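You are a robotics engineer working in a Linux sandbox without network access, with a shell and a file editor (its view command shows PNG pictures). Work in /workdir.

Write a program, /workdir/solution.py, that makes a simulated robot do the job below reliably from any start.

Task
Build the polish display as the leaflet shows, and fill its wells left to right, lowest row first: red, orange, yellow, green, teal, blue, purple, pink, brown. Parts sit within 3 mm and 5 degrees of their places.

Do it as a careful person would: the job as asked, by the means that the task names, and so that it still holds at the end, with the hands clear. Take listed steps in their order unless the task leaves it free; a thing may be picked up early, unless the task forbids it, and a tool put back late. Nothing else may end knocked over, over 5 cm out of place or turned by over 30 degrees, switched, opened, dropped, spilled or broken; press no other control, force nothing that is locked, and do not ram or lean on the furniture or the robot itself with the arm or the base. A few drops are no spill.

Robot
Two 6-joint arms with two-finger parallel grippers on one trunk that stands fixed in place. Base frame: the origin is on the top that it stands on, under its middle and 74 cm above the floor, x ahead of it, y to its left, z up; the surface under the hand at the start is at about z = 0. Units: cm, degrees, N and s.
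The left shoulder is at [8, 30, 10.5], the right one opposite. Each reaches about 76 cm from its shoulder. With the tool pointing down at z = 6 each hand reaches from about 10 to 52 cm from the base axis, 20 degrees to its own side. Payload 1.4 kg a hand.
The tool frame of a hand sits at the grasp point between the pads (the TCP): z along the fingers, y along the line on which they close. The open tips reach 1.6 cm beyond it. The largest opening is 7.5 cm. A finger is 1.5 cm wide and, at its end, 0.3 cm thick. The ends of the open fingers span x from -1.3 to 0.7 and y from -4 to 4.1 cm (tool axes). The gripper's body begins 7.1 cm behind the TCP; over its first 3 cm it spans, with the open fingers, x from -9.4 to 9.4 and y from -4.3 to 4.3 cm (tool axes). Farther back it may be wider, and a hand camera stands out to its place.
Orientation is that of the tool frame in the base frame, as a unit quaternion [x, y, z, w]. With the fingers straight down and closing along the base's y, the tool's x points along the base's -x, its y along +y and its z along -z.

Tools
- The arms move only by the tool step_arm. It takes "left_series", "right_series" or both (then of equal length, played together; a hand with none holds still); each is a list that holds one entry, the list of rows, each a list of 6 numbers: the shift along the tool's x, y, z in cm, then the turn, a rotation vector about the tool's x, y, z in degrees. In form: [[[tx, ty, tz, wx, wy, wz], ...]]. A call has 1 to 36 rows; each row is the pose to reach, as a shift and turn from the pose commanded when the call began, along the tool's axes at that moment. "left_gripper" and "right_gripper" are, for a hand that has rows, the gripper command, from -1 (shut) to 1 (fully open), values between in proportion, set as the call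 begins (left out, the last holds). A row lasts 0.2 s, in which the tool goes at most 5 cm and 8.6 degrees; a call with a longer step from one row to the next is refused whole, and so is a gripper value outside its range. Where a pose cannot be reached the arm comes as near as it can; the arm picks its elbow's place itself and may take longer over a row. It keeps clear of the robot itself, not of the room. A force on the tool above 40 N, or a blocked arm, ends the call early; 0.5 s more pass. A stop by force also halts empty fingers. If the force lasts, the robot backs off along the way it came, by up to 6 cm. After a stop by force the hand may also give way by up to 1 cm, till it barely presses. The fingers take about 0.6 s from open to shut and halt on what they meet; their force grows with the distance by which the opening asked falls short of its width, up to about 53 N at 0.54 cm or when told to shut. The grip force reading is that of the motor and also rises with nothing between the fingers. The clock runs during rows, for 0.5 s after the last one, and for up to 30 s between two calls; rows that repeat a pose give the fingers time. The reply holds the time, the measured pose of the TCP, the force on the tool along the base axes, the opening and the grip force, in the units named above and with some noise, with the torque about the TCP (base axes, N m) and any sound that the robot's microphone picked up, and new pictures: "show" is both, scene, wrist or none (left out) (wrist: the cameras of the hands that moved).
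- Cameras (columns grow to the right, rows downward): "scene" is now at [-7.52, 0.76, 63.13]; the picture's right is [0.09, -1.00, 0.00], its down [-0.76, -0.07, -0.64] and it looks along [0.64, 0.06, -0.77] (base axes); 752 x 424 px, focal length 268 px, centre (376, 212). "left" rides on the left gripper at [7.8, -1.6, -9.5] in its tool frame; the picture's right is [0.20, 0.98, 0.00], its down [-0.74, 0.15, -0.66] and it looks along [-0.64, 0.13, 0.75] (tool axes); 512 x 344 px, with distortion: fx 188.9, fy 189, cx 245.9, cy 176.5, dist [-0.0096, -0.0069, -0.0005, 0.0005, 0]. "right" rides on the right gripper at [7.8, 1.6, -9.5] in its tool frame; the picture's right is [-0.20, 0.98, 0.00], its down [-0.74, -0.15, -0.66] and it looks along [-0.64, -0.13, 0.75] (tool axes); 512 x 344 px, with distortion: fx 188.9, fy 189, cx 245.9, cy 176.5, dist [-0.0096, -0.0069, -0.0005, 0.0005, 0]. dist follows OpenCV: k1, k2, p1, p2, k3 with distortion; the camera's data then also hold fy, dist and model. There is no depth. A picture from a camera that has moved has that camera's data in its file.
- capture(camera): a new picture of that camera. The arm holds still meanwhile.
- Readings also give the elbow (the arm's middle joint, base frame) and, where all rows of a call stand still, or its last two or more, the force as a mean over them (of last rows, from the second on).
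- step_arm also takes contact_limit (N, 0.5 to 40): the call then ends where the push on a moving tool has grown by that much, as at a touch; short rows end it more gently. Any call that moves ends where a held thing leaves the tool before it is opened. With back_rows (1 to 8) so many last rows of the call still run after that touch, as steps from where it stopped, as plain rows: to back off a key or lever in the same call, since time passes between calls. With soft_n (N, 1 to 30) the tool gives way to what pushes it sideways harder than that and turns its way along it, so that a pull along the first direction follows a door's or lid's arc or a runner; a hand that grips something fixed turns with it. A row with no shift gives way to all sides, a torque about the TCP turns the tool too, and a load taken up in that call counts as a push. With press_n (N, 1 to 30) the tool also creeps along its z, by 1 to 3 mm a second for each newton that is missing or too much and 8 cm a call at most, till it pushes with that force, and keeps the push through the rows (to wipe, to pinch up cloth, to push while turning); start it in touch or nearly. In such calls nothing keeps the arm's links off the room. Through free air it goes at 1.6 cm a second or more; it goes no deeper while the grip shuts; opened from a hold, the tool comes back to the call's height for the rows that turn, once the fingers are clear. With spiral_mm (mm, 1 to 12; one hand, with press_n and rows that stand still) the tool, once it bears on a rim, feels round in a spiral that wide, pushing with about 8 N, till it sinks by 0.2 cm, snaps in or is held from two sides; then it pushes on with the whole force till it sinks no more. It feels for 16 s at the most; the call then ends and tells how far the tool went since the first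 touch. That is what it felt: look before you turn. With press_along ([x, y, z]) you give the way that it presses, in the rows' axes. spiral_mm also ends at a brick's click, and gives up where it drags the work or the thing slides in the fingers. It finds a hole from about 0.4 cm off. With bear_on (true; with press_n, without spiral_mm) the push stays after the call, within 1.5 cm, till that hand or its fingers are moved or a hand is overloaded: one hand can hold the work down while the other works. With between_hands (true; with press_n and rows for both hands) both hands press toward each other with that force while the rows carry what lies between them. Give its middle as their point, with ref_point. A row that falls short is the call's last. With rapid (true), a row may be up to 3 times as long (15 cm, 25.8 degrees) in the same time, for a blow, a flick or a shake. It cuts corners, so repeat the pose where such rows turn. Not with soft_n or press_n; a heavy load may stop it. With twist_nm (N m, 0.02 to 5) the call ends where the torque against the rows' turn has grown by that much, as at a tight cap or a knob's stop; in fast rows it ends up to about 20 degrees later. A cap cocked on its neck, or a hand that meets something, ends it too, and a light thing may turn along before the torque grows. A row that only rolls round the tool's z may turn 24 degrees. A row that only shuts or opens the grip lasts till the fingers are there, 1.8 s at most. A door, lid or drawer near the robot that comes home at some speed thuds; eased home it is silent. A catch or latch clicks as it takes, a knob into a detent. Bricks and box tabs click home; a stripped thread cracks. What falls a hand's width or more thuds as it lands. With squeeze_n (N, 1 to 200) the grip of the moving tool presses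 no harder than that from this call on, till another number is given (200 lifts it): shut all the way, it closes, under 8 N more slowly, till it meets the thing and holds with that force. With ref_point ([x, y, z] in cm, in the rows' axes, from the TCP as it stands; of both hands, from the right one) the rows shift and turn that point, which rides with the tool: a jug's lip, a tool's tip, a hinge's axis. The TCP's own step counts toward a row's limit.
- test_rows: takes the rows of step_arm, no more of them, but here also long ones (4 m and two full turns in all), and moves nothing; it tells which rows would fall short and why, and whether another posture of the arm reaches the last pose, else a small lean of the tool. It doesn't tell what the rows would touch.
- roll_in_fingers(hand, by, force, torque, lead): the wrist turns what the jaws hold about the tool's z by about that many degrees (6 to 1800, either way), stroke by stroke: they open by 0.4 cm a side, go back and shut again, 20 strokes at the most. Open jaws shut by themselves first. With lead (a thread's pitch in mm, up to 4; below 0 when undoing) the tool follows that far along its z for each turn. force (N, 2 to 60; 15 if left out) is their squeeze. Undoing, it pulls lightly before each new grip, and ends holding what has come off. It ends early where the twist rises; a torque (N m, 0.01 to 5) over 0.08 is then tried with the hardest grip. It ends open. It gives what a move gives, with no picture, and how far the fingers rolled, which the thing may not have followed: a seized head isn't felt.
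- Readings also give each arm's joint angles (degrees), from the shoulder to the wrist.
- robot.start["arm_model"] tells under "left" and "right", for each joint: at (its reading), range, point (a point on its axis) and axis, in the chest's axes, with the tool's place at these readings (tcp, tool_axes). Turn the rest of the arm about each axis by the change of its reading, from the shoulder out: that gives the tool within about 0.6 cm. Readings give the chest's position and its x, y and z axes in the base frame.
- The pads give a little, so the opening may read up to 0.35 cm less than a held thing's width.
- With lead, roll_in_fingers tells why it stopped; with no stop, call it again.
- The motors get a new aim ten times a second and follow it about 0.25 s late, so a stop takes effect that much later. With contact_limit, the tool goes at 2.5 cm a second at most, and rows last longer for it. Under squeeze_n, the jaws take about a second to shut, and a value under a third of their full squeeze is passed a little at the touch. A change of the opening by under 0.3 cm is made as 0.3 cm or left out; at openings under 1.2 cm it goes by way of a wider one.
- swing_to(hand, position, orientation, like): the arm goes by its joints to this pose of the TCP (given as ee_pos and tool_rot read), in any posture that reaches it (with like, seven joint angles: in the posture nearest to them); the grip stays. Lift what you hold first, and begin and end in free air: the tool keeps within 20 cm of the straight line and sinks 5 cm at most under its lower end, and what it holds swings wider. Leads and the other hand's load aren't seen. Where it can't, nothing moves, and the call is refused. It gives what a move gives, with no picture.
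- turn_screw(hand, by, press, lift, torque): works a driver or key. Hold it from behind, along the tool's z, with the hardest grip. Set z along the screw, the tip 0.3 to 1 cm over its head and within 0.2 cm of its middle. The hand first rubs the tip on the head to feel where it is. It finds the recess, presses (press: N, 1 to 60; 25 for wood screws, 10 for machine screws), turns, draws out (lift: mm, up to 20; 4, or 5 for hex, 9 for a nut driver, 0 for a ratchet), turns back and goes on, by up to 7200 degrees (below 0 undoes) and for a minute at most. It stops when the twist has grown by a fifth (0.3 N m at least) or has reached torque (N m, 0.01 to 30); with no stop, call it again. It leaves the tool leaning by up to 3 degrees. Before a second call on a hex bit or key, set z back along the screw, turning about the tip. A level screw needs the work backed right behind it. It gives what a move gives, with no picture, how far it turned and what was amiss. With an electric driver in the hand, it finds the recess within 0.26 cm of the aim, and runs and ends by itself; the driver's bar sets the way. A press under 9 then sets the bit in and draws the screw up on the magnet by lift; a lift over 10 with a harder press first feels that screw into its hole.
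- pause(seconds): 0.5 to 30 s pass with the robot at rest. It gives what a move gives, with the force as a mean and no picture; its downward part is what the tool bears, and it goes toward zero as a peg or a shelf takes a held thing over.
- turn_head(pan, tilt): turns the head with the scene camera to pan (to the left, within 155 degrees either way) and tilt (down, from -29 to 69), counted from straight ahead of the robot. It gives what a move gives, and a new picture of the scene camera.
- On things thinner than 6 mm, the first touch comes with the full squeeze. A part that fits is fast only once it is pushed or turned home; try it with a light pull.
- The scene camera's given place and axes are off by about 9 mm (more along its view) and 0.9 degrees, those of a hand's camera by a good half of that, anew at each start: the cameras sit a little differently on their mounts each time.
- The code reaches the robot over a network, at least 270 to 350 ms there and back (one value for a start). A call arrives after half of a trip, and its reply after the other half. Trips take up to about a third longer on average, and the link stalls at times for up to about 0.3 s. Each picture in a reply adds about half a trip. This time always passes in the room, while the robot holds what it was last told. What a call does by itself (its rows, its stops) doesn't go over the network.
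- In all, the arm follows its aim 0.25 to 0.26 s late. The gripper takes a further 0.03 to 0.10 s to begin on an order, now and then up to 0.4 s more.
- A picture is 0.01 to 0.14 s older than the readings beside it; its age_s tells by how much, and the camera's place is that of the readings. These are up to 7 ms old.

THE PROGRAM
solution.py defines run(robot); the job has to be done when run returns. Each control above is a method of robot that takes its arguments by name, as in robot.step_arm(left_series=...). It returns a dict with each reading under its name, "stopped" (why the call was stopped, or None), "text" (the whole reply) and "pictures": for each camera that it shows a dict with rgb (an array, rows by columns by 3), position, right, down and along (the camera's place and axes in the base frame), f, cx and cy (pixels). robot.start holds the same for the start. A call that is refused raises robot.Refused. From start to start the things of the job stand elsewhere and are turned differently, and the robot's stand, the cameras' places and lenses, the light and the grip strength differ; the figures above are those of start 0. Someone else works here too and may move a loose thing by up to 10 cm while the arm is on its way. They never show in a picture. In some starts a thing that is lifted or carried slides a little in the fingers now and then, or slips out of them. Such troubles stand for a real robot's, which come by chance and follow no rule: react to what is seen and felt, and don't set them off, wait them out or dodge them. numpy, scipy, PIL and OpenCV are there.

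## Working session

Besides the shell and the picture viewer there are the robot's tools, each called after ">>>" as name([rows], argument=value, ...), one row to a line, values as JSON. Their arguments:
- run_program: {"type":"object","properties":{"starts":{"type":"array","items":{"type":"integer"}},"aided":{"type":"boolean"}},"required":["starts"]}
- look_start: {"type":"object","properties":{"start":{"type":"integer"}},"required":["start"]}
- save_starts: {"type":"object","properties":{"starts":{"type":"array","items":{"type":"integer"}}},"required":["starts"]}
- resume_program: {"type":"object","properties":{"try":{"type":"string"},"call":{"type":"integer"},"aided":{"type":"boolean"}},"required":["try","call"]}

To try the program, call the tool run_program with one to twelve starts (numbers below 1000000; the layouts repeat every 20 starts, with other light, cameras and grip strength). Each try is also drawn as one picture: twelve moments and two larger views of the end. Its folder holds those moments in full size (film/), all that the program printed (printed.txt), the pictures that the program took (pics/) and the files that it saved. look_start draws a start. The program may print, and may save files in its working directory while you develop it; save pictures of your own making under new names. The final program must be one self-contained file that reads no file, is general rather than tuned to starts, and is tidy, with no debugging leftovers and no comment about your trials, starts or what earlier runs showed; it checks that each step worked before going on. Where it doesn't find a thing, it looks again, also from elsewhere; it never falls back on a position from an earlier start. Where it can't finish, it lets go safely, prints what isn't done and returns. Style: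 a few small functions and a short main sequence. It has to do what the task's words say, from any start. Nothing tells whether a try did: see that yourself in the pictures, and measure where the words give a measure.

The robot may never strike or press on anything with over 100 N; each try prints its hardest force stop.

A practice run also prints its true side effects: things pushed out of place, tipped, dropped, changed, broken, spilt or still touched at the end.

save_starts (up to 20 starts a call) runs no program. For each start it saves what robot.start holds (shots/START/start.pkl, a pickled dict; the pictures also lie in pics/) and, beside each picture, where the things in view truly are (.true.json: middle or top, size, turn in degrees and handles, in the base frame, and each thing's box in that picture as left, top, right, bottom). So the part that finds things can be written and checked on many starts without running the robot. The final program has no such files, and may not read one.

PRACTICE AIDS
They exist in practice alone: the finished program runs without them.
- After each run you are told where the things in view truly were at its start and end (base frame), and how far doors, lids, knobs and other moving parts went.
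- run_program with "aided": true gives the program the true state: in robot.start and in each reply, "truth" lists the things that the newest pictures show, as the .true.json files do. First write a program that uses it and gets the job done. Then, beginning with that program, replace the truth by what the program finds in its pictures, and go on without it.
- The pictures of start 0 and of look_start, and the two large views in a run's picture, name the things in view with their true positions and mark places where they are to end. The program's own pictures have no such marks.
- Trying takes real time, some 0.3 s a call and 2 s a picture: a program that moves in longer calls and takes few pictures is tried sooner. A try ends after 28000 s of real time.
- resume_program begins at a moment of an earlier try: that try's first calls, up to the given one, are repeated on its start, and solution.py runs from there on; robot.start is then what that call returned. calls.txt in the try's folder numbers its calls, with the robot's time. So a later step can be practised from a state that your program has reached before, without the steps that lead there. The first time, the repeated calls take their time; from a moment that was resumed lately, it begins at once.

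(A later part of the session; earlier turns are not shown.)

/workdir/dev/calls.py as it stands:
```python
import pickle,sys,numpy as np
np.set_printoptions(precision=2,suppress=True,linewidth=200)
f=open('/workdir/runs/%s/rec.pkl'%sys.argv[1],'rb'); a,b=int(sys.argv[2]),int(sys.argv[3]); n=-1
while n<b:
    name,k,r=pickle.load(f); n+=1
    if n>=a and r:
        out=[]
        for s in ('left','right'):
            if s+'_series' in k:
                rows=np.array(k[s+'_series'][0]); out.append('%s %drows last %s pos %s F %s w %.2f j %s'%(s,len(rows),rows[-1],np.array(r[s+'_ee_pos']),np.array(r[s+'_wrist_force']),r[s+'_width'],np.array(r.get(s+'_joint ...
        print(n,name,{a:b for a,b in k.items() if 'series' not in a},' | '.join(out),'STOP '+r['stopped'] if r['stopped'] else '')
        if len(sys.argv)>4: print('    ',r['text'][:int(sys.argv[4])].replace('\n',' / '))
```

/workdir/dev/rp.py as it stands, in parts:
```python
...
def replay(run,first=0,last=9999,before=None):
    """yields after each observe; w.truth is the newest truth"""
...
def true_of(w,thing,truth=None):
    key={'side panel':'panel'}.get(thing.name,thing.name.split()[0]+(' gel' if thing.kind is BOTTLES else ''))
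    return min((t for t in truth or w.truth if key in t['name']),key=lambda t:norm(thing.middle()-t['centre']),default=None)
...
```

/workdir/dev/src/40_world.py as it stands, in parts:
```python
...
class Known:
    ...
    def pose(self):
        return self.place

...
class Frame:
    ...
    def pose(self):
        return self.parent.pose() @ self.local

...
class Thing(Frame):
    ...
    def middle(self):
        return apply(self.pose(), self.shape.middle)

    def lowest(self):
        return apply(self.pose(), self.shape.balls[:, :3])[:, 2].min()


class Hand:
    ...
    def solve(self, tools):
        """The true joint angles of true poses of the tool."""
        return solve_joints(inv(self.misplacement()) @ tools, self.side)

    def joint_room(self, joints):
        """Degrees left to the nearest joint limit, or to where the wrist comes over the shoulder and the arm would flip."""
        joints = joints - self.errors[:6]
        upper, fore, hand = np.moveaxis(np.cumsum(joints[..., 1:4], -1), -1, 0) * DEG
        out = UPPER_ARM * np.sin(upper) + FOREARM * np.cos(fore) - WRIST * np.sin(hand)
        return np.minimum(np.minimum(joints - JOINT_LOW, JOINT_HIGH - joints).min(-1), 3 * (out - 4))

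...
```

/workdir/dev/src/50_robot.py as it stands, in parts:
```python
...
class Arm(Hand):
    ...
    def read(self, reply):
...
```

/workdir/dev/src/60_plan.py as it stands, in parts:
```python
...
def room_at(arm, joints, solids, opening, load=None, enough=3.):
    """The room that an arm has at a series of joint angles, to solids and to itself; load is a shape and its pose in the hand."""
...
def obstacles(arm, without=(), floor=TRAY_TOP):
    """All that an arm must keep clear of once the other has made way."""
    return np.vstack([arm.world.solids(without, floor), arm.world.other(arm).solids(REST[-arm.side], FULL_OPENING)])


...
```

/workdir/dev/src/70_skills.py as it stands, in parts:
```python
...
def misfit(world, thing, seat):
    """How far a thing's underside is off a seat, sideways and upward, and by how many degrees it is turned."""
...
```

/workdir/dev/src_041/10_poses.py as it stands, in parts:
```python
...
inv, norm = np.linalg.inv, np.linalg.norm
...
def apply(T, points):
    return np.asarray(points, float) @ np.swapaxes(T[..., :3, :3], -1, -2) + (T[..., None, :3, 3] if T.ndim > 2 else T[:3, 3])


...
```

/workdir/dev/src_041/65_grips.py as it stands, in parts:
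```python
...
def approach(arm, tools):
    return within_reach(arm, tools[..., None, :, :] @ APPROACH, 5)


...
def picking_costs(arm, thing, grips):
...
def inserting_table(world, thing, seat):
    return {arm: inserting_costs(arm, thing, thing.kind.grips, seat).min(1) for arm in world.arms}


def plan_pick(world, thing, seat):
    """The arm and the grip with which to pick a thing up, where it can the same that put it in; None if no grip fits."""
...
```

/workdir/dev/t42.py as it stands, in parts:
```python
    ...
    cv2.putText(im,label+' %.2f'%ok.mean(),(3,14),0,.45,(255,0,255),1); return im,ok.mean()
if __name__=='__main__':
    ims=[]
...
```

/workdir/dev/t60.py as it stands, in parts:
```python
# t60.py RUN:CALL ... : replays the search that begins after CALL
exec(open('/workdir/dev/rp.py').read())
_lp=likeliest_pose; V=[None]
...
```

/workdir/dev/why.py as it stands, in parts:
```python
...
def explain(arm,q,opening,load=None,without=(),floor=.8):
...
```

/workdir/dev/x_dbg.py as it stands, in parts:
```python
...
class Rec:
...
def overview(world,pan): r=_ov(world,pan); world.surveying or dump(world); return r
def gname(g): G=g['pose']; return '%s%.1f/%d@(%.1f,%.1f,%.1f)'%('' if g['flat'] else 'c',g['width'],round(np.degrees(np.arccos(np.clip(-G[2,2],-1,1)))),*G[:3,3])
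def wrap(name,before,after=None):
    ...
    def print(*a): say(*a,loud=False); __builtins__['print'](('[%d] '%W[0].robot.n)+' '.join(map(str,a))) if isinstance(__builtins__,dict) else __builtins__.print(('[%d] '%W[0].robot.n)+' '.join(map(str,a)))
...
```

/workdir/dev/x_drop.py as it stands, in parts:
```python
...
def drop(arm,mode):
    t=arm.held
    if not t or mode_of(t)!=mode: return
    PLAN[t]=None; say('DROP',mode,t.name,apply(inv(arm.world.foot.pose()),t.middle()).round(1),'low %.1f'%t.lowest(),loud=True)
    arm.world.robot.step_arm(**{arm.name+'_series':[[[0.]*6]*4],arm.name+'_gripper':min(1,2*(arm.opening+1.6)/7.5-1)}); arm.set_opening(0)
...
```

>>> run_program(starts=[26,30,35,37], aided=true)

```text
start 26: the program ran to its end; ended at 1847 s after 572 calls; force stops 0; side effects: none; picture: runs/043_start26/film.png
truly, at the start (base frame, cm): marble display foot middle [31.2, 10.0, 0.9], turned -89.0 degrees; stepped side panel middle [27.3, 48.6, 11.0], turned -84.0 degrees; stepped side panel middle [27.9, 43.2, 11.0], turned -84.0 degrees; white display shelf middle [29.4, 28.1, 1.6], turned 6.0 degrees; square red gel bottle middle [30.5, -24.2, 4.0], turned -89.0 degrees; square orange gel bottle middle [25.4, -30.5, 4.0], turned -89.0 degrees; square yellow gel bottle middle [48.4, -17.7, 1.3], turned 39.0 degrees; white display shelf middle [29.0, -9.2, 1.6], turned -169.0 degrees; square green gel bottle middle [46.7, -33.5, 3.2], turned 37.0 degrees; square teal gel bottle middle [17.9, -16.8, 4.0], turned 8.0 degrees; square blue gel bottle middle [38.8, -30.1, 4.0], turned 58.0 degrees; white display shelf middle [30.4, -17.2, 1.6], turned 1.0 degrees; square purple gel bottle middle [30.6, -30.4, 4.0], turned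 -89.0 degrees; square pink gel bottle middle [25.3, -24.3, 4.0], turned -89.0 degrees; gold front rail middle [38.9, 34.5, 1.7], turned 0.0 degrees; pink header sign middle [28.4, 38.3, 2.6], turned 6.0 degrees
truly, at the end (base frame, cm): marble display foot middle [31.2, 10.0, 0.9], turned -89.0 degrees; stepped side panel middle [31.3, 1.2, 10.6], turned -89.0 degrees; stepped side panel middle [31.0, 18.8, 10.6], turned -89.0 degrees; white display shelf middle [36.3, 10.1, 11.8], turned -89.0 degrees; square red gel bottle middle [26.2, 15.1, 7.8], turned 92.0 degrees; square orange gel bottle middle [26.3, 9.9, 7.8], turned 1.0 degrees; square yellow gel bottle middle [54.6, -18.4, 1.3], turned 34.0 degrees; white display shelf middle [31.3, 10.0, 8.3], turned -89.0 degrees; square green gel bottle middle [31.2, 15.2, 11.3], turned -89.0 degrees; square teal gel bottle middle [32.4, 11.7, 11.3], turned 105.0 degrees; square blue gel bottle middle [31.4, 4.8, 11.3], turned -179.0 degrees; white display shelf middle [26.3, 9.9, 4.8], turned 91.0 degrees; square purple gel bottle middle [36.2, 15.3, 14.8], turned 1.0 degrees; square pink gel bottle middle [36.3, 10.1, 14.8], turned 2.0 degrees; square brown gel bottle middle [13.4, -33.6, 3.2], turned -124.0 degrees; gold front rail middle [20.3, 10.5, 0.9], turned -89.0 degrees
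[191] [191] DROP hover rail [-8.9 -0.2  7.9] low 6.8
[193] Trying again: the rail slipped out of the fingers.
[200] Trying again: no grip fits the rail.
[200] Trying again: no grip fits the rail.
[200] Trying again: no grip fits the rail.
[200] Trying again: no grip fits the rail.
[200] Trying again: no grip fits the rail.
[200] Trying again: no grip fits the rail.
[200] FAILED rail no grip fits the rail
[223] [223] DROP close red bottle [-4.8  5.1 10.3] low 6.9
[225] Trying again: the red bottle slipped out of the fingers.
[292] Trying again: that grip no longer fits the yellow bottle.
[292] Trying again: no grip fits the yellow bottle.
[292] Trying again: no grip fits the yellow bottle.
[292] Trying again: no grip fits the yellow bottle.
[292] Trying again: no grip fits the yellow bottle.
[292] Trying again: no grip fits the yellow bottle.
[292] Trying again: no grip fits the yellow bottle.
[292] FAILED yellow bottle no grip fits the yellow bottle
[306] [306] DROP air green bottle [-14.6  -4.3  12.8] low 9.3
[308] Trying again: the green bottle slipped out of the fingers.
[368] [368] DROP hover teal bottle [ 0.2 -0.  15.4] low 11.9
[370] Trying again: the teal bottle slipped out of the fingers.
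[377] Trying again: no grip fits the teal bottle.
[377] Trying again: no grip fits the teal bottle.
[377] Trying again: no grip fits the teal bottle.
[377] Trying again: no grip fits the teal bottle.
[377] Trying again: no grip fits the teal bottle.
[377] Trying again: no grip fits the teal bottle.
[377] FAILED teal bottle no grip fits the teal bottle
[418] [418] DROP air purple bottle [-10.3 -28.4   8.8] low 5.2
[420] Trying again: the purple bottle slipped out of the fingers.
[465] [465] DROP hover pink bottle [ 5.   0.1 19. ] low 15.5
[467] Trying again: the pink bottle slipped out of the fingers.
[509] Trying again: no grip fits the brown bottle.
[509] Trying again: no grip fits the brown bottle.
[509] Trying again: no grip fits the brown bottle.
[509] Trying again: no grip fits the brown bottle.
[509] Trying again: no grip fits the brown bottle.
[509] Trying again: no grip fits the brown bottle.
[509] Trying again: no grip fits the brown bottle.
[509] FAILED brown bottle no grip fits the brown bottle
[520] [520] DROP lift header [-2.4 28.1  6.7] low 4.7
[522] Trying again: the header slipped out of the fingers.
[572] Not in place: rail, yellow bottle, teal bottle, brown bottle.
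[572] seated 12 misses 37 clock 1847.1 real 1235 MB 461

start 30: the program ran to its end; ended at 2431 s after 747 calls; force stops 0; side effects: none; picture: runs/043_start30/film.png
truly, at the start (base frame, cm): marble display foot middle [37.9, 22.7, 0.9], turned -80.0 degrees; stepped side panel middle [36.7, 63.3, 11.0], turned -91.0 degrees; stepped side panel middle [36.7, 57.9, 11.0], turned -91.0 degrees; white display shelf middle [36.5, 42.7, 1.6], turned -1.0 degrees; square red gel bottle middle [41.5, -9.9, 4.0], turned -134.0 degrees; square orange gel bottle middle [32.1, -15.4, 4.0], turned -90.0 degrees; square yellow gel bottle middle [49.9, -22.8, 1.3], turned 12.0 degrees; white display shelf middle [37.3, 5.0, 1.6], turned 0.0 degrees; square green gel bottle middle [55.4, -11.2, 1.2], turned -45.0 degrees; square teal gel bottle middle [16.6, 0.2, 3.2], turned -148.0 degrees; square blue gel bottle middle [39.0, -17.6, 4.0], turned -106.0 degrees; white display shelf middle [37.3, -2.2, 1.6], turned 0.0 degrees; square purple gel bottle middle [44.3, -18.1, 4.0], turned 140.0 degrees; square pink gel bottle middle [32.1, -9.2, 4.0], turned -90.0 degrees; square brown gel bottle middle [7.1, -7.2, 3.2], turned 58.0 degrees; gold front rail middle [29.6, 47.8, 1.7], turned -5.0 degrees
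truly, at the end (base frame, cm): marble display foot middle [37.9, 22.7, 0.9], turned -80.0 degrees; stepped side panel middle [39.4, 14.0, 10.6], turned -80.0 degrees; stepped side panel middle [36.5, 31.3, 10.6], turned -80.0 degrees; white display shelf middle [43.0, 23.5, 11.8], turned -80.0 degrees; square red gel bottle middle [32.3, 27.0, 7.8], turned -80.0 degrees; square orange gel bottle middle [33.2, 21.8, 7.8], turned 10.0 degrees; square yellow gel bottle middle [34.0, 16.7, 7.8], turned 100.0 degrees; white display shelf middle [38.0, 22.7, 8.3], turned 100.0 degrees; square green gel bottle middle [37.1, 27.8, 11.3], turned -80.0 degrees; square teal gel bottle middle [38.0, 22.6, 11.3], turned -80.0 degrees; square blue gel bottle middle [38.9, 17.5, 11.3], turned -80.0 degrees; white display shelf middle [33.1, 21.8, 4.8], turned -80.0 degrees; square purple gel bottle middle [42.1, 28.6, 14.8], turned 100.0 degrees; square pink gel bottle middle [43.0, 23.5, 14.8], turned 10.0 degrees; square brown gel bottle middle [50.0, 24.2, 1.2], turned -119.0 degrees; gold front rail middle [29.7, 21.3, 3.5], turned -80.0 degrees
[67] Trying again: the side panel did not go in.
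[115] [115] DROP hover shelf [-0.7 -0.1 12.6] low 11.4
[117] Trying again: the shelf slipped out of the fingers.
[174] [174] DROP hover shelf [ 4.5  0.  16.2] low 15.1
[176] Trying again: the shelf slipped out of the fingers.
[222] [222] DROP hover rail [-8.7 -0.1  7.9] low 6.8
[224] Trying again: the rail slipped out of the fingers.
[233] Trying again: no grip fits the rail.
[233] Trying again: no grip fits the rail.
[233] Trying again: no grip fits the rail.
[233] Trying again: no grip fits the rail.
[233] Trying again: no grip fits the rail.
[233] Trying again: no grip fits the rail.
[233] FAILED rail no grip fits the rail
[379] [379] DROP air blue bottle [-14.9 -16.5   8.4] low 4.9
[381] Trying again: the blue bottle slipped out of the fingers.
[427] [427] DROP hover purple bottle [ 4.9  5.1 18.8] low 15.3
[429] Trying again: the purple bottle slipped out of the fingers.
[508] [508] DROP hover pink bottle [ 5.2  0.1 18.9] low 15.4
[510] Trying again: the pink bottle slipped out of the fingers.
[548] [548] DROP hover brown bottle [ 4.9 -5.  18.9] low 15.3
[550] Trying again: the brown bottle slipped out of the fingers.
[565] Trying again: no grip fits the brown bottle.
[565] Trying again: no grip fits the brown bottle.
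[565] Trying again: no grip fits the brown bottle.
[565] Trying again: no grip fits the brown bottle.
[565] Trying again: no grip fits the brown bottle.
[565] Trying again: no grip fits the brown bottle.
[565] FAILED brown bottle no grip fits the brown bottle
[591] [591] DROP hover header [ 7.8 -0.8 27.4] low 23.3
[593] Trying again: the header slipped out of the fingers.
[648] Trying again: the header did not go in.
[660] Trying again: the header did not go in.
[674] Trying again: the header did not go in.
[690] Trying again: the header did not go in.
[706] Trying again: the header did not go in.
[722] Trying again: the header did not go in.
[736] FAILED header the header did not go in
[747] Not in place: rail, brown bottle, header.
[747] seated 13 misses 30 clock 2431.2 real 1603 MB 494

start 35: the program ran to its end; ended at 2130 s after 671 calls; force stops 0; side effects: none; picture: runs/043_start35/film.png
truly, at the start (base frame, cm): marble display foot middle [34.6, 4.0, 0.9], turned -91.0 degrees; stepped side panel middle [35.2, 43.9, 11.0], turned -98.0 degrees; stepped side panel middle [34.5, 38.6, 11.0], turned -98.0 degrees; white display shelf middle [32.4, 23.5, 1.6], turned -8.0 degrees; square red gel bottle middle [48.0, -33.2, 4.0], turned 128.0 degrees; square orange gel bottle middle [31.4, -33.9, 4.0], turned -90.0 degrees; square yellow gel bottle middle [47.0, -27.6, 4.0], turned -90.0 degrees; white display shelf middle [36.5, -13.5, 1.6], turned 0.0 degrees; square green gel bottle middle [41.8, -33.9, 4.0], turned -90.0 degrees; square teal gel bottle middle [19.2, -17.5, 1.3], turned -30.0 degrees; square blue gel bottle middle [40.3, -27.7, 4.0], turned -61.0 degrees; white display shelf middle [36.6, -20.7, 1.6], turned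 0.0 degrees; square purple gel bottle middle [36.6, -33.9, 4.0], turned -90.0 degrees; square pink gel bottle middle [31.4, -27.7, 4.0], turned -90.0 degrees; square brown gel bottle middle [14.5, -25.2, 3.2], turned -50.0 degrees; gold front rail middle [33.2, 29.1, 1.7], turned -8.0 degrees
truly, at the end (base frame, cm): marble display foot middle [34.6, 4.0, 0.9], turned -91.0 degrees; stepped side panel middle [34.6, -4.8, 10.6], turned -91.0 degrees; stepped side panel middle [34.7, 12.8, 10.6], turned -91.0 degrees; white display shelf middle [39.8, 4.0, 11.8], turned -91.0 degrees; square red gel bottle middle [29.8, 9.3, 7.8], turned -180.0 degrees; square orange gel bottle middle [29.8, 4.1, 7.8], turned 0.0 degrees; square yellow gel bottle middle [29.8, -1.1, 7.8], turned -90.0 degrees; white display shelf middle [34.7, 4.0, 8.3], turned 89.0 degrees; square green gel bottle middle [34.8, 9.2, 11.3], turned -1.0 degrees; square teal gel bottle middle [34.8, 4.0, 11.3], turned 0.0 degrees; square blue gel bottle middle [34.7, -1.2, 11.3], turned -1.0 degrees; white display shelf middle [29.8, 4.1, 4.8], turned 89.0 degrees; square purple gel bottle middle [39.8, 9.1, 14.8], turned 0.0 degrees; square pink gel bottle middle [39.8, 4.0, 14.8], turned 0.0 degrees; square brown gel bottle middle [48.5, 0.6, 1.3], turned -41.0 degrees; gold front rail middle [26.2, 4.1, 3.5], turned -91.0 degrees
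[139] [139] DROP hover shelf [ 4.5 -0.  16.5] low 15.3
[141] Trying again: the shelf slipped out of the fingers.
[192] [192] DROP hover rail [-9.   0.   7.9] low 6.9
[194] Trying again: the rail slipped out of the fingers.
[310] [310] DROP air yellow bottle [ -5.2 -18.3  10.9] low 8.0
[312] Trying again: the yellow bottle slipped out of the fingers.
[326] Trying again: the yellow bottle is not where it was.
[369] [369] DROP hover green bottle [ 0.1  5.  15.5] low 12.0
[371] Trying again: the green bottle slipped out of the fingers.
[449] [449] DROP close purple bottle [ 5.1  5.1 17.3] low 13.8
[451] Trying again: the purple bottle slipped out of the fingers.
[499] [499] DROP lift pink bottle [ -2.9 -31.7   6.4] low 3.1
[501] Trying again: the pink bottle slipped out of the fingers.
[548] Trying again: the brown bottle slipped out of the fingers.
[589] [589] DROP close brown bottle [ 5.1 -5.2 17.4] low 13.9
[591] Trying again: the brown bottle slipped out of the fingers.
[602] Trying again: no grip fits the brown bottle.
[602] Trying again: no grip fits the brown bottle.
[602] Trying again: no grip fits the brown bottle.
[602] Trying again: no grip fits the brown bottle.
[602] Trying again: no grip fits the brown bottle.
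[602] FAILED brown bottle no grip fits the brown bottle
[614] [614] DROP air header [ 3.7 22.7 14.8] low 4.4
[616] Trying again: the header slipped out of the fingers.
[671] Not in place: brown bottle.
[671] seated 15 misses 16 clock 2130.0 real 1249 MB 515

start 37: the program ran to its end; ended at 1883 s after 589 calls; force stops 0; side effects: none; picture: runs/043_start37/film.png
truly, at the start (base frame, cm): marble display foot middle [38.2, 16.0, 0.9], turned -87.0 degrees; stepped side panel middle [36.4, 54.5, 11.0], turned -90.0 degrees; stepped side panel middle [36.4, 49.1, 11.0], turned -90.0 degrees; white display shelf middle [36.3, 33.9, 1.6], turned 0.0 degrees; square red gel bottle middle [37.3, -19.2, 4.0], turned -90.0 degrees; square orange gel bottle middle [32.1, -25.4, 4.0], turned -90.0 degrees; square yellow gel bottle middle [43.3, -32.8, 1.3], turned 159.0 degrees; white display shelf middle [37.3, -5.0, 1.6], turned 0.0 degrees; square green gel bottle middle [49.1, -27.0, 4.0], turned 116.0 degrees; square teal gel bottle middle [20.4, -17.5, 3.2], turned -82.0 degrees; square blue gel bottle middle [37.9, -27.3, 4.0], turned -157.0 degrees; white display shelf middle [37.3, -12.2, 1.6], turned 0.0 degrees; square purple gel bottle middle [50.1, -18.2, 4.0], turned 94.0 degrees; square pink gel bottle middle [32.1, -19.2, 4.0], turned -90.0 degrees; square brown gel bottle middle [12.5, -12.1, 3.2], turned 167.0 degrees; gold front rail middle [40.6, 39.8, 1.7], turned -8.0 degrees
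truly, at the end (base frame, cm): marble display foot middle [38.2, 16.0, 0.9], turned -87.0 degrees; stepped side panel middle [38.8, 7.2, 10.6], turned -87.0 degrees; stepped side panel middle [37.7, 24.8, 10.6], turned -87.0 degrees; white display shelf middle [43.4, 16.3, 11.8], turned -87.0 degrees; square red gel bottle middle [33.1, 20.9, 7.8], turned 3.0 degrees; square orange gel bottle middle [33.4, 15.8, 7.8], turned 4.0 degrees; square yellow gel bottle middle [33.7, 10.5, 7.8], turned 4.0 degrees; white display shelf middle [38.4, 16.1, 8.3], turned -87.0 degrees; square green gel bottle middle [38.1, 21.2, 11.3], turned 95.0 degrees; square teal gel bottle middle [38.4, 16.0, 11.3], turned 4.0 degrees; square blue gel bottle middle [38.7, 10.9, 11.3], turned -176.0 degrees; white display shelf middle [33.4, 15.7, 4.8], turned 93.0 degrees; square purple gel bottle middle [43.1, 21.5, 14.8], turned -176.0 degrees; square pink gel bottle middle [43.4, 16.3, 14.8], turned -176.0 degrees; square brown gel bottle middle [43.7, 11.2, 14.8], turned -86.0 degrees; gold front rail middle [29.9, 15.5, 3.5], turned -87.0 degrees
[86] [86] DROP hover shelf [-5.3  0.2  9.5] low 8.3
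[88] Trying again: the shelf slipped out of the fingers.
[191] [191] DROP hover rail [-8.7  0.1  8. ] low 6.9
[193] Trying again: the rail slipped out of the fingers.
[206] Trying again: the rail is not where it was.
[213] Trying again: no grip fits the rail.
[213] Trying again: no grip fits the rail.
[213] Trying again: no grip fits the rail.
[213] Trying again: no grip fits the rail.
[213] Trying again: no grip fits the rail.
[213] FAILED rail no grip fits the rail
[276] [276] DROP hover yellow bottle [-4.9 -5.2 11.8] low 8.3
[278] Trying again: the yellow bottle slipped out of the fingers.
[357] [357] DROP hover teal bottle [-0.1  0.3 15.3] low 11.8
[359] Trying again: the teal bottle slipped out of the fingers.
[399] [399] DROP hover blue bottle [ 0.2 -5.3 15.4] low 11.8
[401] Trying again: the blue bottle slipped out of the fingers.
[479] [479] DROP air pink bottle [ -2.4 -32.9  10.1] low 6.5
[481] Trying again: the pink bottle slipped out of the fingers.
[578] [578] DROP close header [ 7.7 -0.8 25.6] low 21.6
[581] Trying again: the header slipped out of the fingers.
[587] Trying again: no grip fits the header.
[587] Trying again: no grip fits the header.
[587] Trying again: no grip fits the header.
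[587] Trying again: no grip fits the header.
[587] Trying again: no grip fits the header.
[587] Trying again: no grip fits the header.
[587] FAILED header no grip fits the header
[589] Not in place: rail, header.
[589] seated 14 misses 21 clock 1883.0 real 1168 MB 396
```

```bash
cd /workdir; f(){ grep -v "  see\|detect\|plan_pick None\|no grip fits" runs/$1/log.txt | awk -F'[][]' -v a=$2 -v b=$3 '$2>=a && $2<=b' | cut -c1-150; }; f 043_start35 528 549 | grep -v target;  python3 dev/calls.py 043_start35 545 548 | cut -c1-230; f 043_start26 280 292; cat dev/t54.py
```

```text
[533]   -> misfit [0.09 0.04 0.56] [ 0.06 -0.05  0.03 -0.54 -0.29 89.89] T[39.8, 4.0, 14.8] y0 t0 d[-0.02 -0.22  0.  ] t0 0s
[536]   -> misfit [ 0.05 -0.02  0.13] [ 0.04 -0.02 -0.02  0.04  0.12  0.02] T[39.8, 4.0, 14.8] y0 t0 d[ 0.   -0.19 -0.05] t0 0s
[536]   -> confirm OK 1s
[536]   -> plan_pick left 2.6/45@(-1.1,0.0,3.5) 2s
[536] close_in left brown bottle 2.6/45@(-1.1,0.0,3.5)
[547]   -> close_in w 2.48 err [ 0.05  0.01  0.01 -0.23  0.27 -0.28] T[14.4, -25.3, 3.2] y-50 t0 d[-0.02 -0.22 -0.28] t0 10s
[548] Trying again: the brown bottle slipped out of the fingers.
[548] search
545 step_arm {'contact_limit': 12} left 1rows last [-0.02 -0.01  0.04  0.16 -0.08  0.26] pos [ 15.16 -24.79   3.73] F [ 1.3 -1.1  0.2] w 4.00 j [ 72.  55.   0.  49.  55.  50. -60.] 
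546 step_arm {'show': 'wrist'} left 2rows last [0. 0. 0. 0. 0. 0.] pos [ 15.15 -24.79   3.72] F [ 1.6 -2.1  0.7] w 4.00 j [ 72.  55.   0.  49.  55.  50. -60.] 
547 step_arm {'left_gripper': -1.0} left 2rows last [ 0. -0.  0. -0.  0.  0.] pos [ 15.13 -24.77   3.68] F [ 1.6 -1.2  0.6] w 2.48 j [ 72.  55.   0.  50.  54.  50. -60.] 
548 step_arm {} left 5rows last [-2.73  0.05 -2.87 -0.08  0.18 -0.07] pos [ 15.16 -24.68   7.65] F [-1.   0.9 -1.8] w 1.41 j [ 72.  56.   0.  39.  64.  50. -60.] 
[280]    target orange bottle [  0.79 123.  ] T[26.5, 9.8, 11.7] y2 t10 d[-0.31  0.11  0.14] t9
[282]    target orange bottle [  0.8 141. ] T[26.3, 10.0, 10.3] y2 t11 d[-0.27  0.04  0.11] t10
[285]    target orange bottle [ 0.7 95. ] T[26.3, 9.9, 7.8] y1 t0 d[-0.17  0.06  0.02] t0
[285]   -> misfit [ 0.16 -0.02  0.68] [ 0.15 -0.02 -0.02  0.07 -0.68  0.01] T[26.3, 9.9, 7.8] y1 t0 d[-0.17  0.06  0.02] t0 0s
[288]    target orange bottle [  0.76 157.  ] T[26.3, 9.9, 7.8] y1 t0 d[-0.25  0.06  0.03] t0
[288]   -> misfit [ 0.03 -0.02  0.07] [ 0.03 -0.02 -0.02  0.03  0.06  0.02] T[26.3, 9.9, 7.8] y1 t0 d[-0.25  0.06  0.03] t0 0s
[288]   -> confirm OK 1s
[288]   -> plan_pick right 2.6/90@(-1.6,0.0,1.5) 2s
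[288] close_in right yellow bottle 2.6/90@(-1.6,0.0,1.5)
[291]    target yellow bottle [ 0.73 49.  ] T[54.6, -18.4, 1.3] y34 t91 d[-0.15  0.21 -0.05] t91
[292]   !! close_in that grip no longer fits the yellow bottle
[292] Trying again: that grip no longer fits the yellow bottle.
[292]   -> plan_pick right 2.6/30@(-0.0,0.6,3.4) 1s
[292] close_in right green bottle 2.6/30@(-0.0,0.6,3.4)
import sys
A=sys.argv[1:]; sys.argv=sys.argv[:1]
exec(open('/workdir/dev/why.py').read())
def setup(n,colour):
    rb=Fake(n); w=World(rb); w.n=n; steps=list_steps(w); survey(w)
    for things,seat in steps:
        t=next(t for t in things if t.seat is None)
        if t.name.startswith(colour): return w,t,seat
        t.seat=seat; t.reset(w.foot,seat,spread(0,0))
for a in A:
    n,colour=a.split(':'); w,t,seat=setup(int(n),colour); m=t.middle(); out=[]; t0=time.time()
    for yaw in range(0,360,20):
        t.reset(w.ground,shift(*m)@turn(Z,yaw+3)@turn(Y,90)@shift(z=-3.2),spread(0,0))
        if clearance([(t.shape,t.pose()[None])],w.solids([t],floor=-9))[0]<.2: out.append('#'); continue
        p=plan_pick(w,t,seat); out.append('%s%.1f'%(p[0].name[0],p[1]['width']) if p else '---')
    print(a,m.round(0),' '.join(out),'%.0fs'%(time.time()-t0),flush=True)
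```

View /workdir/runs/043_start26/film.png

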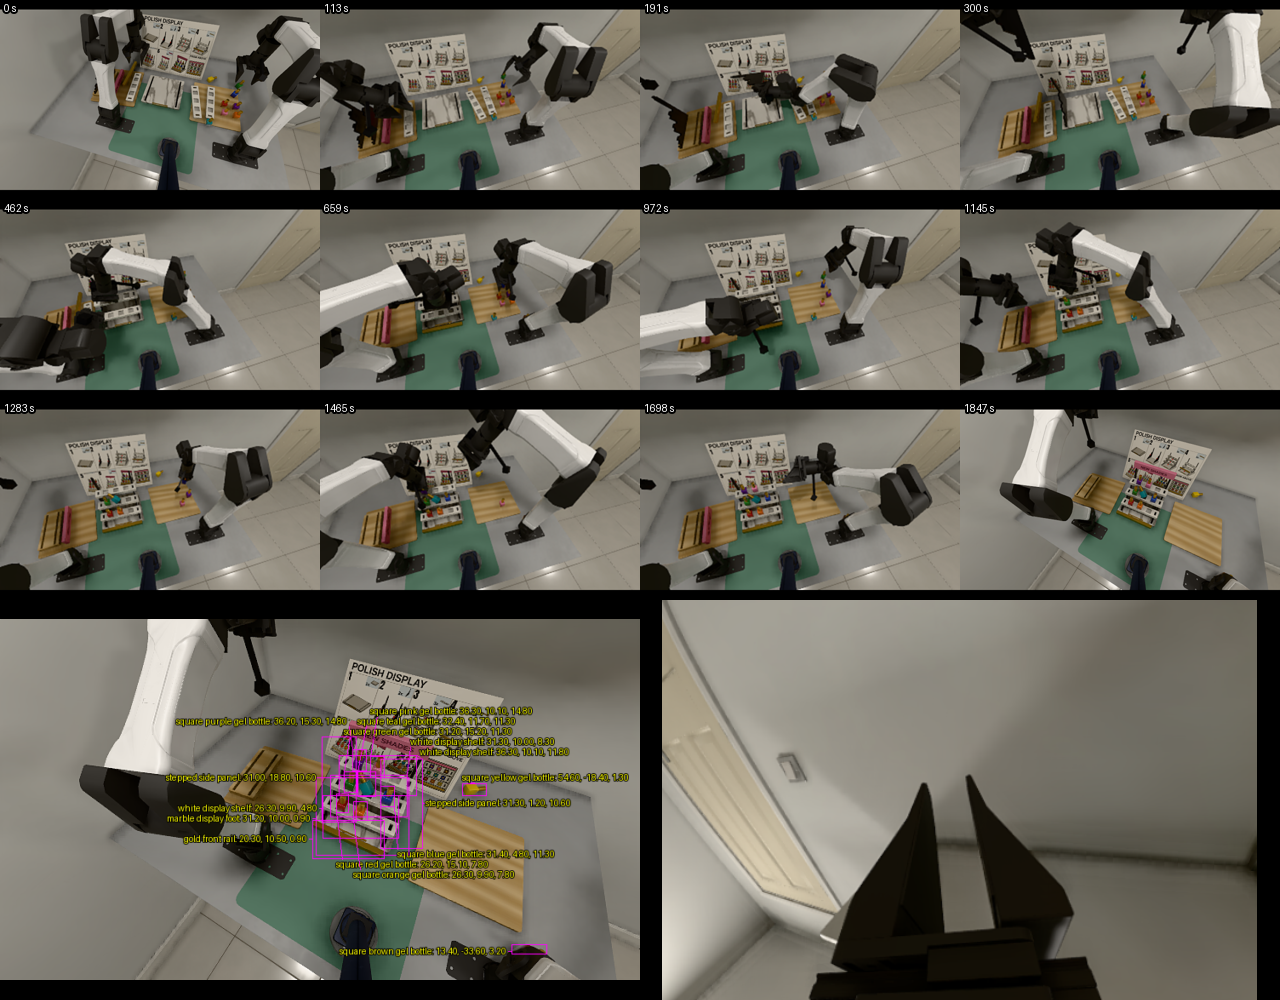

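```bash
cd /workdir && cat > dev/t61.py <<'EOF'
# t61.py RUN:CALL:name ... : why no grip fits
import sys; A=sys.argv[1:]
exec(open('/workdir/dev/rp.py').read())
s=open('/workdir/dev/why.py').read(); exec(s[s.index('BN='):s.index('_fr=')])
from collections import Counter
def gname(g): G=g['pose']; return '%s%.1f/%d@(%.1f,%.1f,%.1f)'%('' if g['flat'] else 'c',g['width'],round(np.degrees(np.arccos(np.clip(-G[2,2],-1,1)))),*G[:3,3])
def state(a):
    run,n,name=a.split(':')
    for w,_,t,r in replay(run,int(n),int(n)): pass
    th,seat=[(t,s) for ts,s in w.steps for t in ts if t.name.startswith(name) and (t.seat is None or len(ts)==1)][0]
    return w,th,seat
def why(w,th,seat):
    t=true_of(w,th); print(th.name,th.middle().round(1),'in foot',apply(inv(w.foot.pose()),th.middle()).round(1),'up',th.pose()[2,:3].round(2),'low %.1f'%th.lowest(),t and (t['centre'],t['tilt']),np.round(misfit(w,th,seat),2))
    g=th.kind.grips; ins=inserting_table(w,th,seat)
    for a in w.arms:
        pc=picking_costs(a,th,g); q=a.solve(approach(a,th.pose()@g['pose'])); jr=a.joint_room(q).min(1); floor=min(.8,th.lowest())+.1
        room=np.min([room_at(a,q[:,k],obstacles(a,floor=floor),g['width']+1.4,enough=1.5) for k in range(q.shape[1])],0)
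        print(' ',a.name,'pickable',np.isfinite(pc).sum(),'direct',np.isfinite(pc+ins[a]).sum(),'reach',(jr>3).sum(),'room',(room>.15).sum())
        for i in np.argsort(-np.minimum(room,jr/10))[:4]:
            k=np.argmin([room_at(a,q[i,k][None],obstacles(a,floor=floor),g['width'][i]+1.4)[0] for k in range(q.shape[1])])
            print('    ',gname(g[i]),'jr %.0f room %.2f k%d'%(jr[i],room[i],k),*explain(a,q[i,k],g['width'][i]+1.4,floor=floor))
    t0=time.time(); p=plan_pick(w,th,seat); print('  plan',p and (p[0].name,gname(p[1])),'%.0fs'%(time.time()-t0))
if __name__=='__main__':
    for a in A: print(a); why(*state(a))
EOF
python3 dev/t61.py 043_start26:292:yellow 043_start26:509:brown 043_start26:200:rail 043_start26:377:teal 2>&1 | cut -c1-210
```

```text
043_start26:292:yellow
yellow bottle [ 54.5 -18.2   1.2] in foot [ 23.  -28.9   1.3] up [-1.    0.   -0.02] low -0.1 ([54.6, -18.4, 1.3], 91) [34.95 -1.94 95.95]
  left pickable 0 direct 0 reach 198 room 0
     c1.4/135@(-0.2,-0.5,4.4) jr 7 room -1.81 k0 [-58.  79. -66. -80.  43. -58.] [(-1.81, 'palm', 'table'), (-1.68, 'cam', 'leaflet0'), (-1.58, 'cam', 'table')]
     c1.4/105@(-0.3,-0.7,4.7) jr -18 room -1.84 k0 [-59.  87. -90. -22.  65. -23.] [(-1.84, 'palm', 'table'), (-1.47, 'f-', 'table'), (-0.49, 'upper', 'orange bottle9')]
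     c1.4/135@(-0.5,-0.2,4.4) jr -18 room -1.93 k0 [-50.  79. -90. -36.  12. -20.] [(-3.65, 'j5', 'other'), (-3.44, 'fore', 'other'), (-1.97, 'wrist', 'other')]
     c1.4/105@(-0.1,-0.2,4.8) jr -18 room -1.98 k0 [-59.  87. -90. -23.  65. -24.] [(-1.98, 'palm', 'table'), (-1.61, 'f-', 'table'), (-0.66, 'upper', 'orange bottle9')]
  right pickable 0 direct 0 reach 201 room 5
     6.4/90@(-0.6,-0.4,3.2) jr 47 room 0.12 k0 [ 11.  34. -17. -45.  13.  20.] [(0.12, 'f-', 'table'), (0.31, 'f+', 'table'), (0.61, 'f+', 'leaflet0')]
     6.4/90@(-0.9,-0.5,3.2) jr 46 room 0.11 k1 [ 11.  33. -17. -43.  13.  21.] [(0.11, 'f+', 'leaflet0'), (0.7, 'f+', 'yellow bottle10'), (0.7, 'f-', 'yellow bottle10')]
     6.4/90@(-0.7,-0.2,3.2) jr 16 room -0.13 k6 [ 12.  45. -51.  -7.   7.  21.] [(-0.13, 'f+', 'leaflet0'), (0.02, 'palm', 'leaflet0'), (0.62, 'upper', 'brown bottle16')]
     6.4/90@(-1.0,-0.3,3.2) jr 15 room -0.15 k6 [ 12.  44. -51.  -7.   7.  21.] [(-0.15, 'f+', 'leaflet0'), (0.08, 'palm', 'leaflet0'), (0.63, 'upper', 'brown bottle16')]
  plan None 2s
043_start26:509:brown
brown bottle [ 13.5 -33.6   3.3] in foot [-18.4 -43.2   3.2] up [0.01 0.02 1.  ] low 0.1 None [ 45.75 -11.54  35.49]
  left pickable 0 direct 0 reach 100 room 1
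     c1.4/15@(-0.1,0.0,5.1) jr -18 room -1.62 k0 [-81.  77. -90.  26.  -8.  23.] [(-2.21, 'fore', 'other'), (-1.56, 'f+', 'table'), (-1.49, 'f-', 'table')]
     c1.4/60@(-0.2,-0.6,5.3) jr -18 room -1.29 k0 [-69.  84. -90. -15. -59. 115.] [(-2.52, 'fore', 'other'), (-2.02, 'f+', 'other'), (-0.73, 'palm', 'table')]
     c1.4/0@(-0.0,0.0,5.7) jr -18 room -1.74 k0 [-82.  74. -90.  16.  -2.  26.] [(-2.08, 'fore', 'other'), (-1.49, 'palm', 'other'), (-0.97, 'j5', 'other')]
     c1.4/0@(-0.0,0.0,5.7) jr -18 room -1.53 k0 [-81.  73. -90.  16.  -2.  47.] [(-2.2, 'fore', 'other'), (-0.93, 'palm', 'other'), (-0.46, 'f+', 'table')]
  right pickable 0 direct 0 reach 279 room 0
     2.6/60@(-1.3,0.0,2.3) jr 3 room -3.51 k0 [-33.  37.  20.   4.   1.  -2.] [(-3.45, 'palm', 'table'), (-3.06, 'j5', 'table'), (-2.54, 'f+', 'table')]
     2.6/60@(-1.0,0.0,2.1) jr 4 room -3.95 k0 [-33.  37.  21.   3.   1.  -2.] [(-3.64, 'palm', 'table'), (-3.26, 'j5', 'table'), (-2.74, 'f+', 'table')]
     2.6/60@(-1.3,0.0,3.2) jr 2 room -4.10 k0 [-33.  35.  20.   5.   1.  -2.] [(-2.55, 'palm', 'table'), (-2.16, 'j5', 'table'), (-1.64, 'f+', 'table')]
     2.6/60@(-0.6,0.0,1.8) jr 5 room -4.53 k0 [-33.  37.  22.   2.   1.  -2.] [(-3.89, 'palm', 'table'), (-3.51, 'j5', 'table'), (-2.99, 'f+', 'table')]
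  plan None 1s
043_start26:200:rail
rail [19.4 10.5  1.1] in foot [-11.4   0.7   1. ] up [-0.    0.01  1.  ] low 0.1 None [ 3.42 -2.44  2.09]
  left pickable 0 direct 0 reach 128 room 0
     1.6/0@(-0.0,6.5,2.2) jr 17 room -0.17 k0 [-68.  16.   6. -22.  -0. -23.] [(-0.17, 'f+', 'foot1'), (0.43, 'f+', 'side panel3'), (0.65, 'f-', 'table')]
     1.6/15@(0.0,6.2,2.2) jr 32 room -0.26 k0 [-64.   3.  21. -37.  -7. -26.] [(-0.26, 'f+', 'foot1'), (0.5, 'f-', 'table'), (0.52, 'f+', 'table')]
     1.6/15@(-0.0,6.8,2.2) jr 9 room -0.27 k0 [-71.  29.  -8.  -7.   5. -20.] [(-0.27, 'f+', 'foot1'), (0.27, 'f+', 'side panel3'), (0.51, 'f-', 'table')]
     1.6/15@(-0.0,6.8,1.9) jr 6 room -0.30 k0 [-70.  29.  -8.  -8.   5. -20.] [(-0.3, 'f+', 'foot1'), (0.17, 'f+', 'side panel3'), (0.27, 'f-', 'table')]
  right pickable 0 direct 0 reach 59 room 0
     1.6/0@(-0.0,6.5,2.2) jr 9 room -0.17 k0 [ 72.  32. -17. -15.  -0.  17.] [(-6.47, 'fore', 'other'), (-2.17, 'wrist', 'other'), (-2.1, 'j5', 'other')]
     1.6/15@(-0.0,6.8,2.2) jr 31 room -0.25 k0 [ 70.  18.   2. -34.   5.  19.] [(-4.0, 'j5', 'other'), (-3.55, 'fore', 'other'), (-2.39, 'wrist', 'other')]
     1.6/30@(-0.0,7.2,2.0) jr 49 room -0.28 k0 [ 67.   7.  19. -54.  11.  20.] [(-3.08, 'j5', 'other'), (-1.55, 'fore', 'other'), (-0.28, 'f-', 'foot1')]
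     1.6/30@(-0.0,7.0,1.8) jr 50 room -0.30 k0 [ 67.   7.  19. -55.  11.  20.] [(-3.0, 'j5', 'other'), (-1.63, 'fore', 'other'), (-0.3, 'f-', 'foot1')]
  plan None 0s
043_start26:377:teal
teal bottle [32.1 11.8 11.5] in foot [ 1.2  1.7 11.5] up [0.39 0.67 0.63] low 8.1 None [ 1.11  2.72 51.07]
  left pickable 0 direct 0 reach 162 room 0
     2.6/120@(1.0,0.0,1.8) jr 2 room -0.31 k0 [ -69.  -10.   66. -139.   75.   49.] [(-0.31, 'f+', 'shelf4'), (-0.3, 'f+', 'green bottle11'), (-0.26, 'f+', 'red bottle8')]
     2.6/75@(1.5,0.0,2.8) jr 10 room -0.32 k0 [ -59.  -36.   57.  -74.   25. -109.] [(-0.32, 'f-', 'green bottle11'), (-0.29, 'f-', 'red bottle8'), (-0.05, 'f-', 'shelf4')]
     2.6/120@(1.3,0.0,1.6) jr 1 room -0.35 k0 [ -70.  -10.   66. -138.   76.   50.] [(-0.35, 'f+', 'red bottle8'), (-0.29, 'f+', 'shelf4'), (-0.07, 'cam', 'side panel3')]
     c1.4/90@(0.5,0.5,4.9) jr 9 room -0.37 k0 [-48.  -2.   5. -11.  40.  95.] [(-0.37, 'f-', 'shelf6'), (-0.01, 'f+', 'green bottle11'), (0.37, 'f+', 'teal bottle12')]
  right pickable 0 direct 0 reach 114 room 0
     c1.4/90@(0.5,0.5,4.9) jr 37 room -0.37 k0 [ 65.  27. -27. -36. -21.  -9.] [(-0.37, 'f-', 'shelf6'), (-0.01, 'f+', 'green bottle11'), (0.37, 'f+', 'teal bottle12')]
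     c1.4/75@(0.5,0.5,5.1) jr -2 room -0.42 k0 [ 64.  46. -65.  -2. -18. -13.] [(-1.63, 'j5', 'other'), (-0.42, 'f-', 'shelf6'), (-0.15, 'f+', 'green bottle11')]
     2.6/90@(1.6,0.0,2.4) jr -0 room -0.43 k1 [ 82.  46. -32.   3. -66. 118.] [(-0.43, 'f-', 'red bottle8'), (-0.02, 'f-', 'shelf4'), (0.03, 'f-', 'green bottle11')]
     c1.4/90@(0.2,0.1,4.9) jr 15 room -0.45 k3 [ 74.  38. -44. -17. -48. -23.] [(-0.45, 'f+', 'green bottle11'), (0.9, 'f+', 'teal bottle12'), (0.9, 'f-', 'teal bottle12')]
  plan None 2s
```

```bash
cd /workdir && python3 dev/t61.py 043_start30:233:rail 043_start37:213:rail 043_start30:565:brown 043_start35:602:brown 043_start37:587:header 2>&1 | cut -c1-210 | awk '!/^     / || (++c[FNR-k]<0)' ; grep -v "  see\|   target\|detect\|plan_pick None" runs/043_start30/log.txt | awk -F'[][]' '$2>=591 && $2<=660' | cut -c1-150
```

```text
043_start30:233:rail
rail [29.2 21.2  4.1] in foot [-8.7  0.   4.1] up [ 0.23 -0.03  0.97] low 2.7 None [ 0.41  1.15 13.95]
  left pickable 0 direct 0 reach 124 room 0
  right pickable 0 direct 0 reach 96 room 2
  plan None 0s
043_start37:213:rail
rail [29.7 15.5  4. ] in foot [-8.7 -0.   4. ] up [ 0.06 -0.   -1.  ] low 3.0 None [ 20.61   2.33 179.83]
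  left pickable 0 direct 0 reach 112 room 0
  right pickable 0 direct 0 reach 90 room 0
  plan None 0s
043_start30:565:brown
brown bottle [49.9 24.3  1.3] in foot [12.2 -0.3  1.4] up [-1.  0. -0.] low -0.0 None [11.39 -8.92 91.35]
  left pickable 0 direct 0 reach 189 room 0
  right pickable 0 direct 0 reach 151 room 0
  plan None 1s
043_start35:602:brown
brown bottle [48.5  0.6  1.3] in foot [13.9 -3.2  1.4] up [-1.  0.  0.] low 0.0 None [13.05 -8.94 97.01]
  left pickable 0 direct 0 reach 133 room 0
  right pickable 0 direct 0 reach 131 room 0
  plan None 1s
043_start37:587:header
header [50.5 15.9  1.3] in foot [12.2 -0.9  1.4] up [-0.77  0.03 -0.63] low -0.7 None [ 21.68 -15.92 178.69]
  left pickable 0 direct 0 reach 201 room 0
  right pickable 0 direct 0 reach 156 room 0
  plan None 0s
[591] DROP hover header [ 7.8 -0.8 27.4] low 23.3
[591] [591] DROP hover header [ 7.8 -0.8 27.4] low 23.3
[593]   !! insert the header slipped out of the fingers
[593] Trying again: the header slipped out of the fingers.
[593] search
[603]   -> misfit [ 6.39 -8.02 22.19] [  -6.23   -0.39   -8.39   34.51   -0.44 -176.03] - 0s
[603]   -> plan_pick left 1.6/0@(-0.0,7.5,3.1) 1s
[603] close_in left header 1.6/0@(-0.0,7.5,3.1)
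[615]   -> close_in w 1.58 err [-0.09  0.07 -0.08  0.07 -0.15 -0.1 ] T[39.5, 22.5, 12.5] y-80 t160 d[-0.08 -0.13  0.1 ] t20 12s
[616] find_underside header
[616]   -> hole_darkness None 0s
[621]   -> hole_darkness 0.09098336 9s
[621] hand_over left [-18.   9. -15. -17. -34.  75.]
[622] close_in right header 1.6/90@(0.0,-6.3,1.8)
[629]   -> close_in w 1.56 err [ 0.08 -0.05  0.14  0.26  0.25  0.01] T[33.2, -0.2, 22.8] y46 t142 d[-0.06  0.07  0.08] t37 12s
[631] insert right header
[646]   -> misfit [0.43 1.93 3.74] [ 0.32 -0.13  1.54  1.8  -3.28 -0.03] - 0s
[648]   !! insert the header did not go in
[648] Trying again: the header did not go in.
[648] insert right header
[658]   -> misfit [0.58 1.98 3.74] [ 0.42 -0.11  1.58  1.95 -3.19  0.21] - 0s
[660]   !! insert the header did not go in
[660] Trying again: the header did not go in.
[660] insert right header
```

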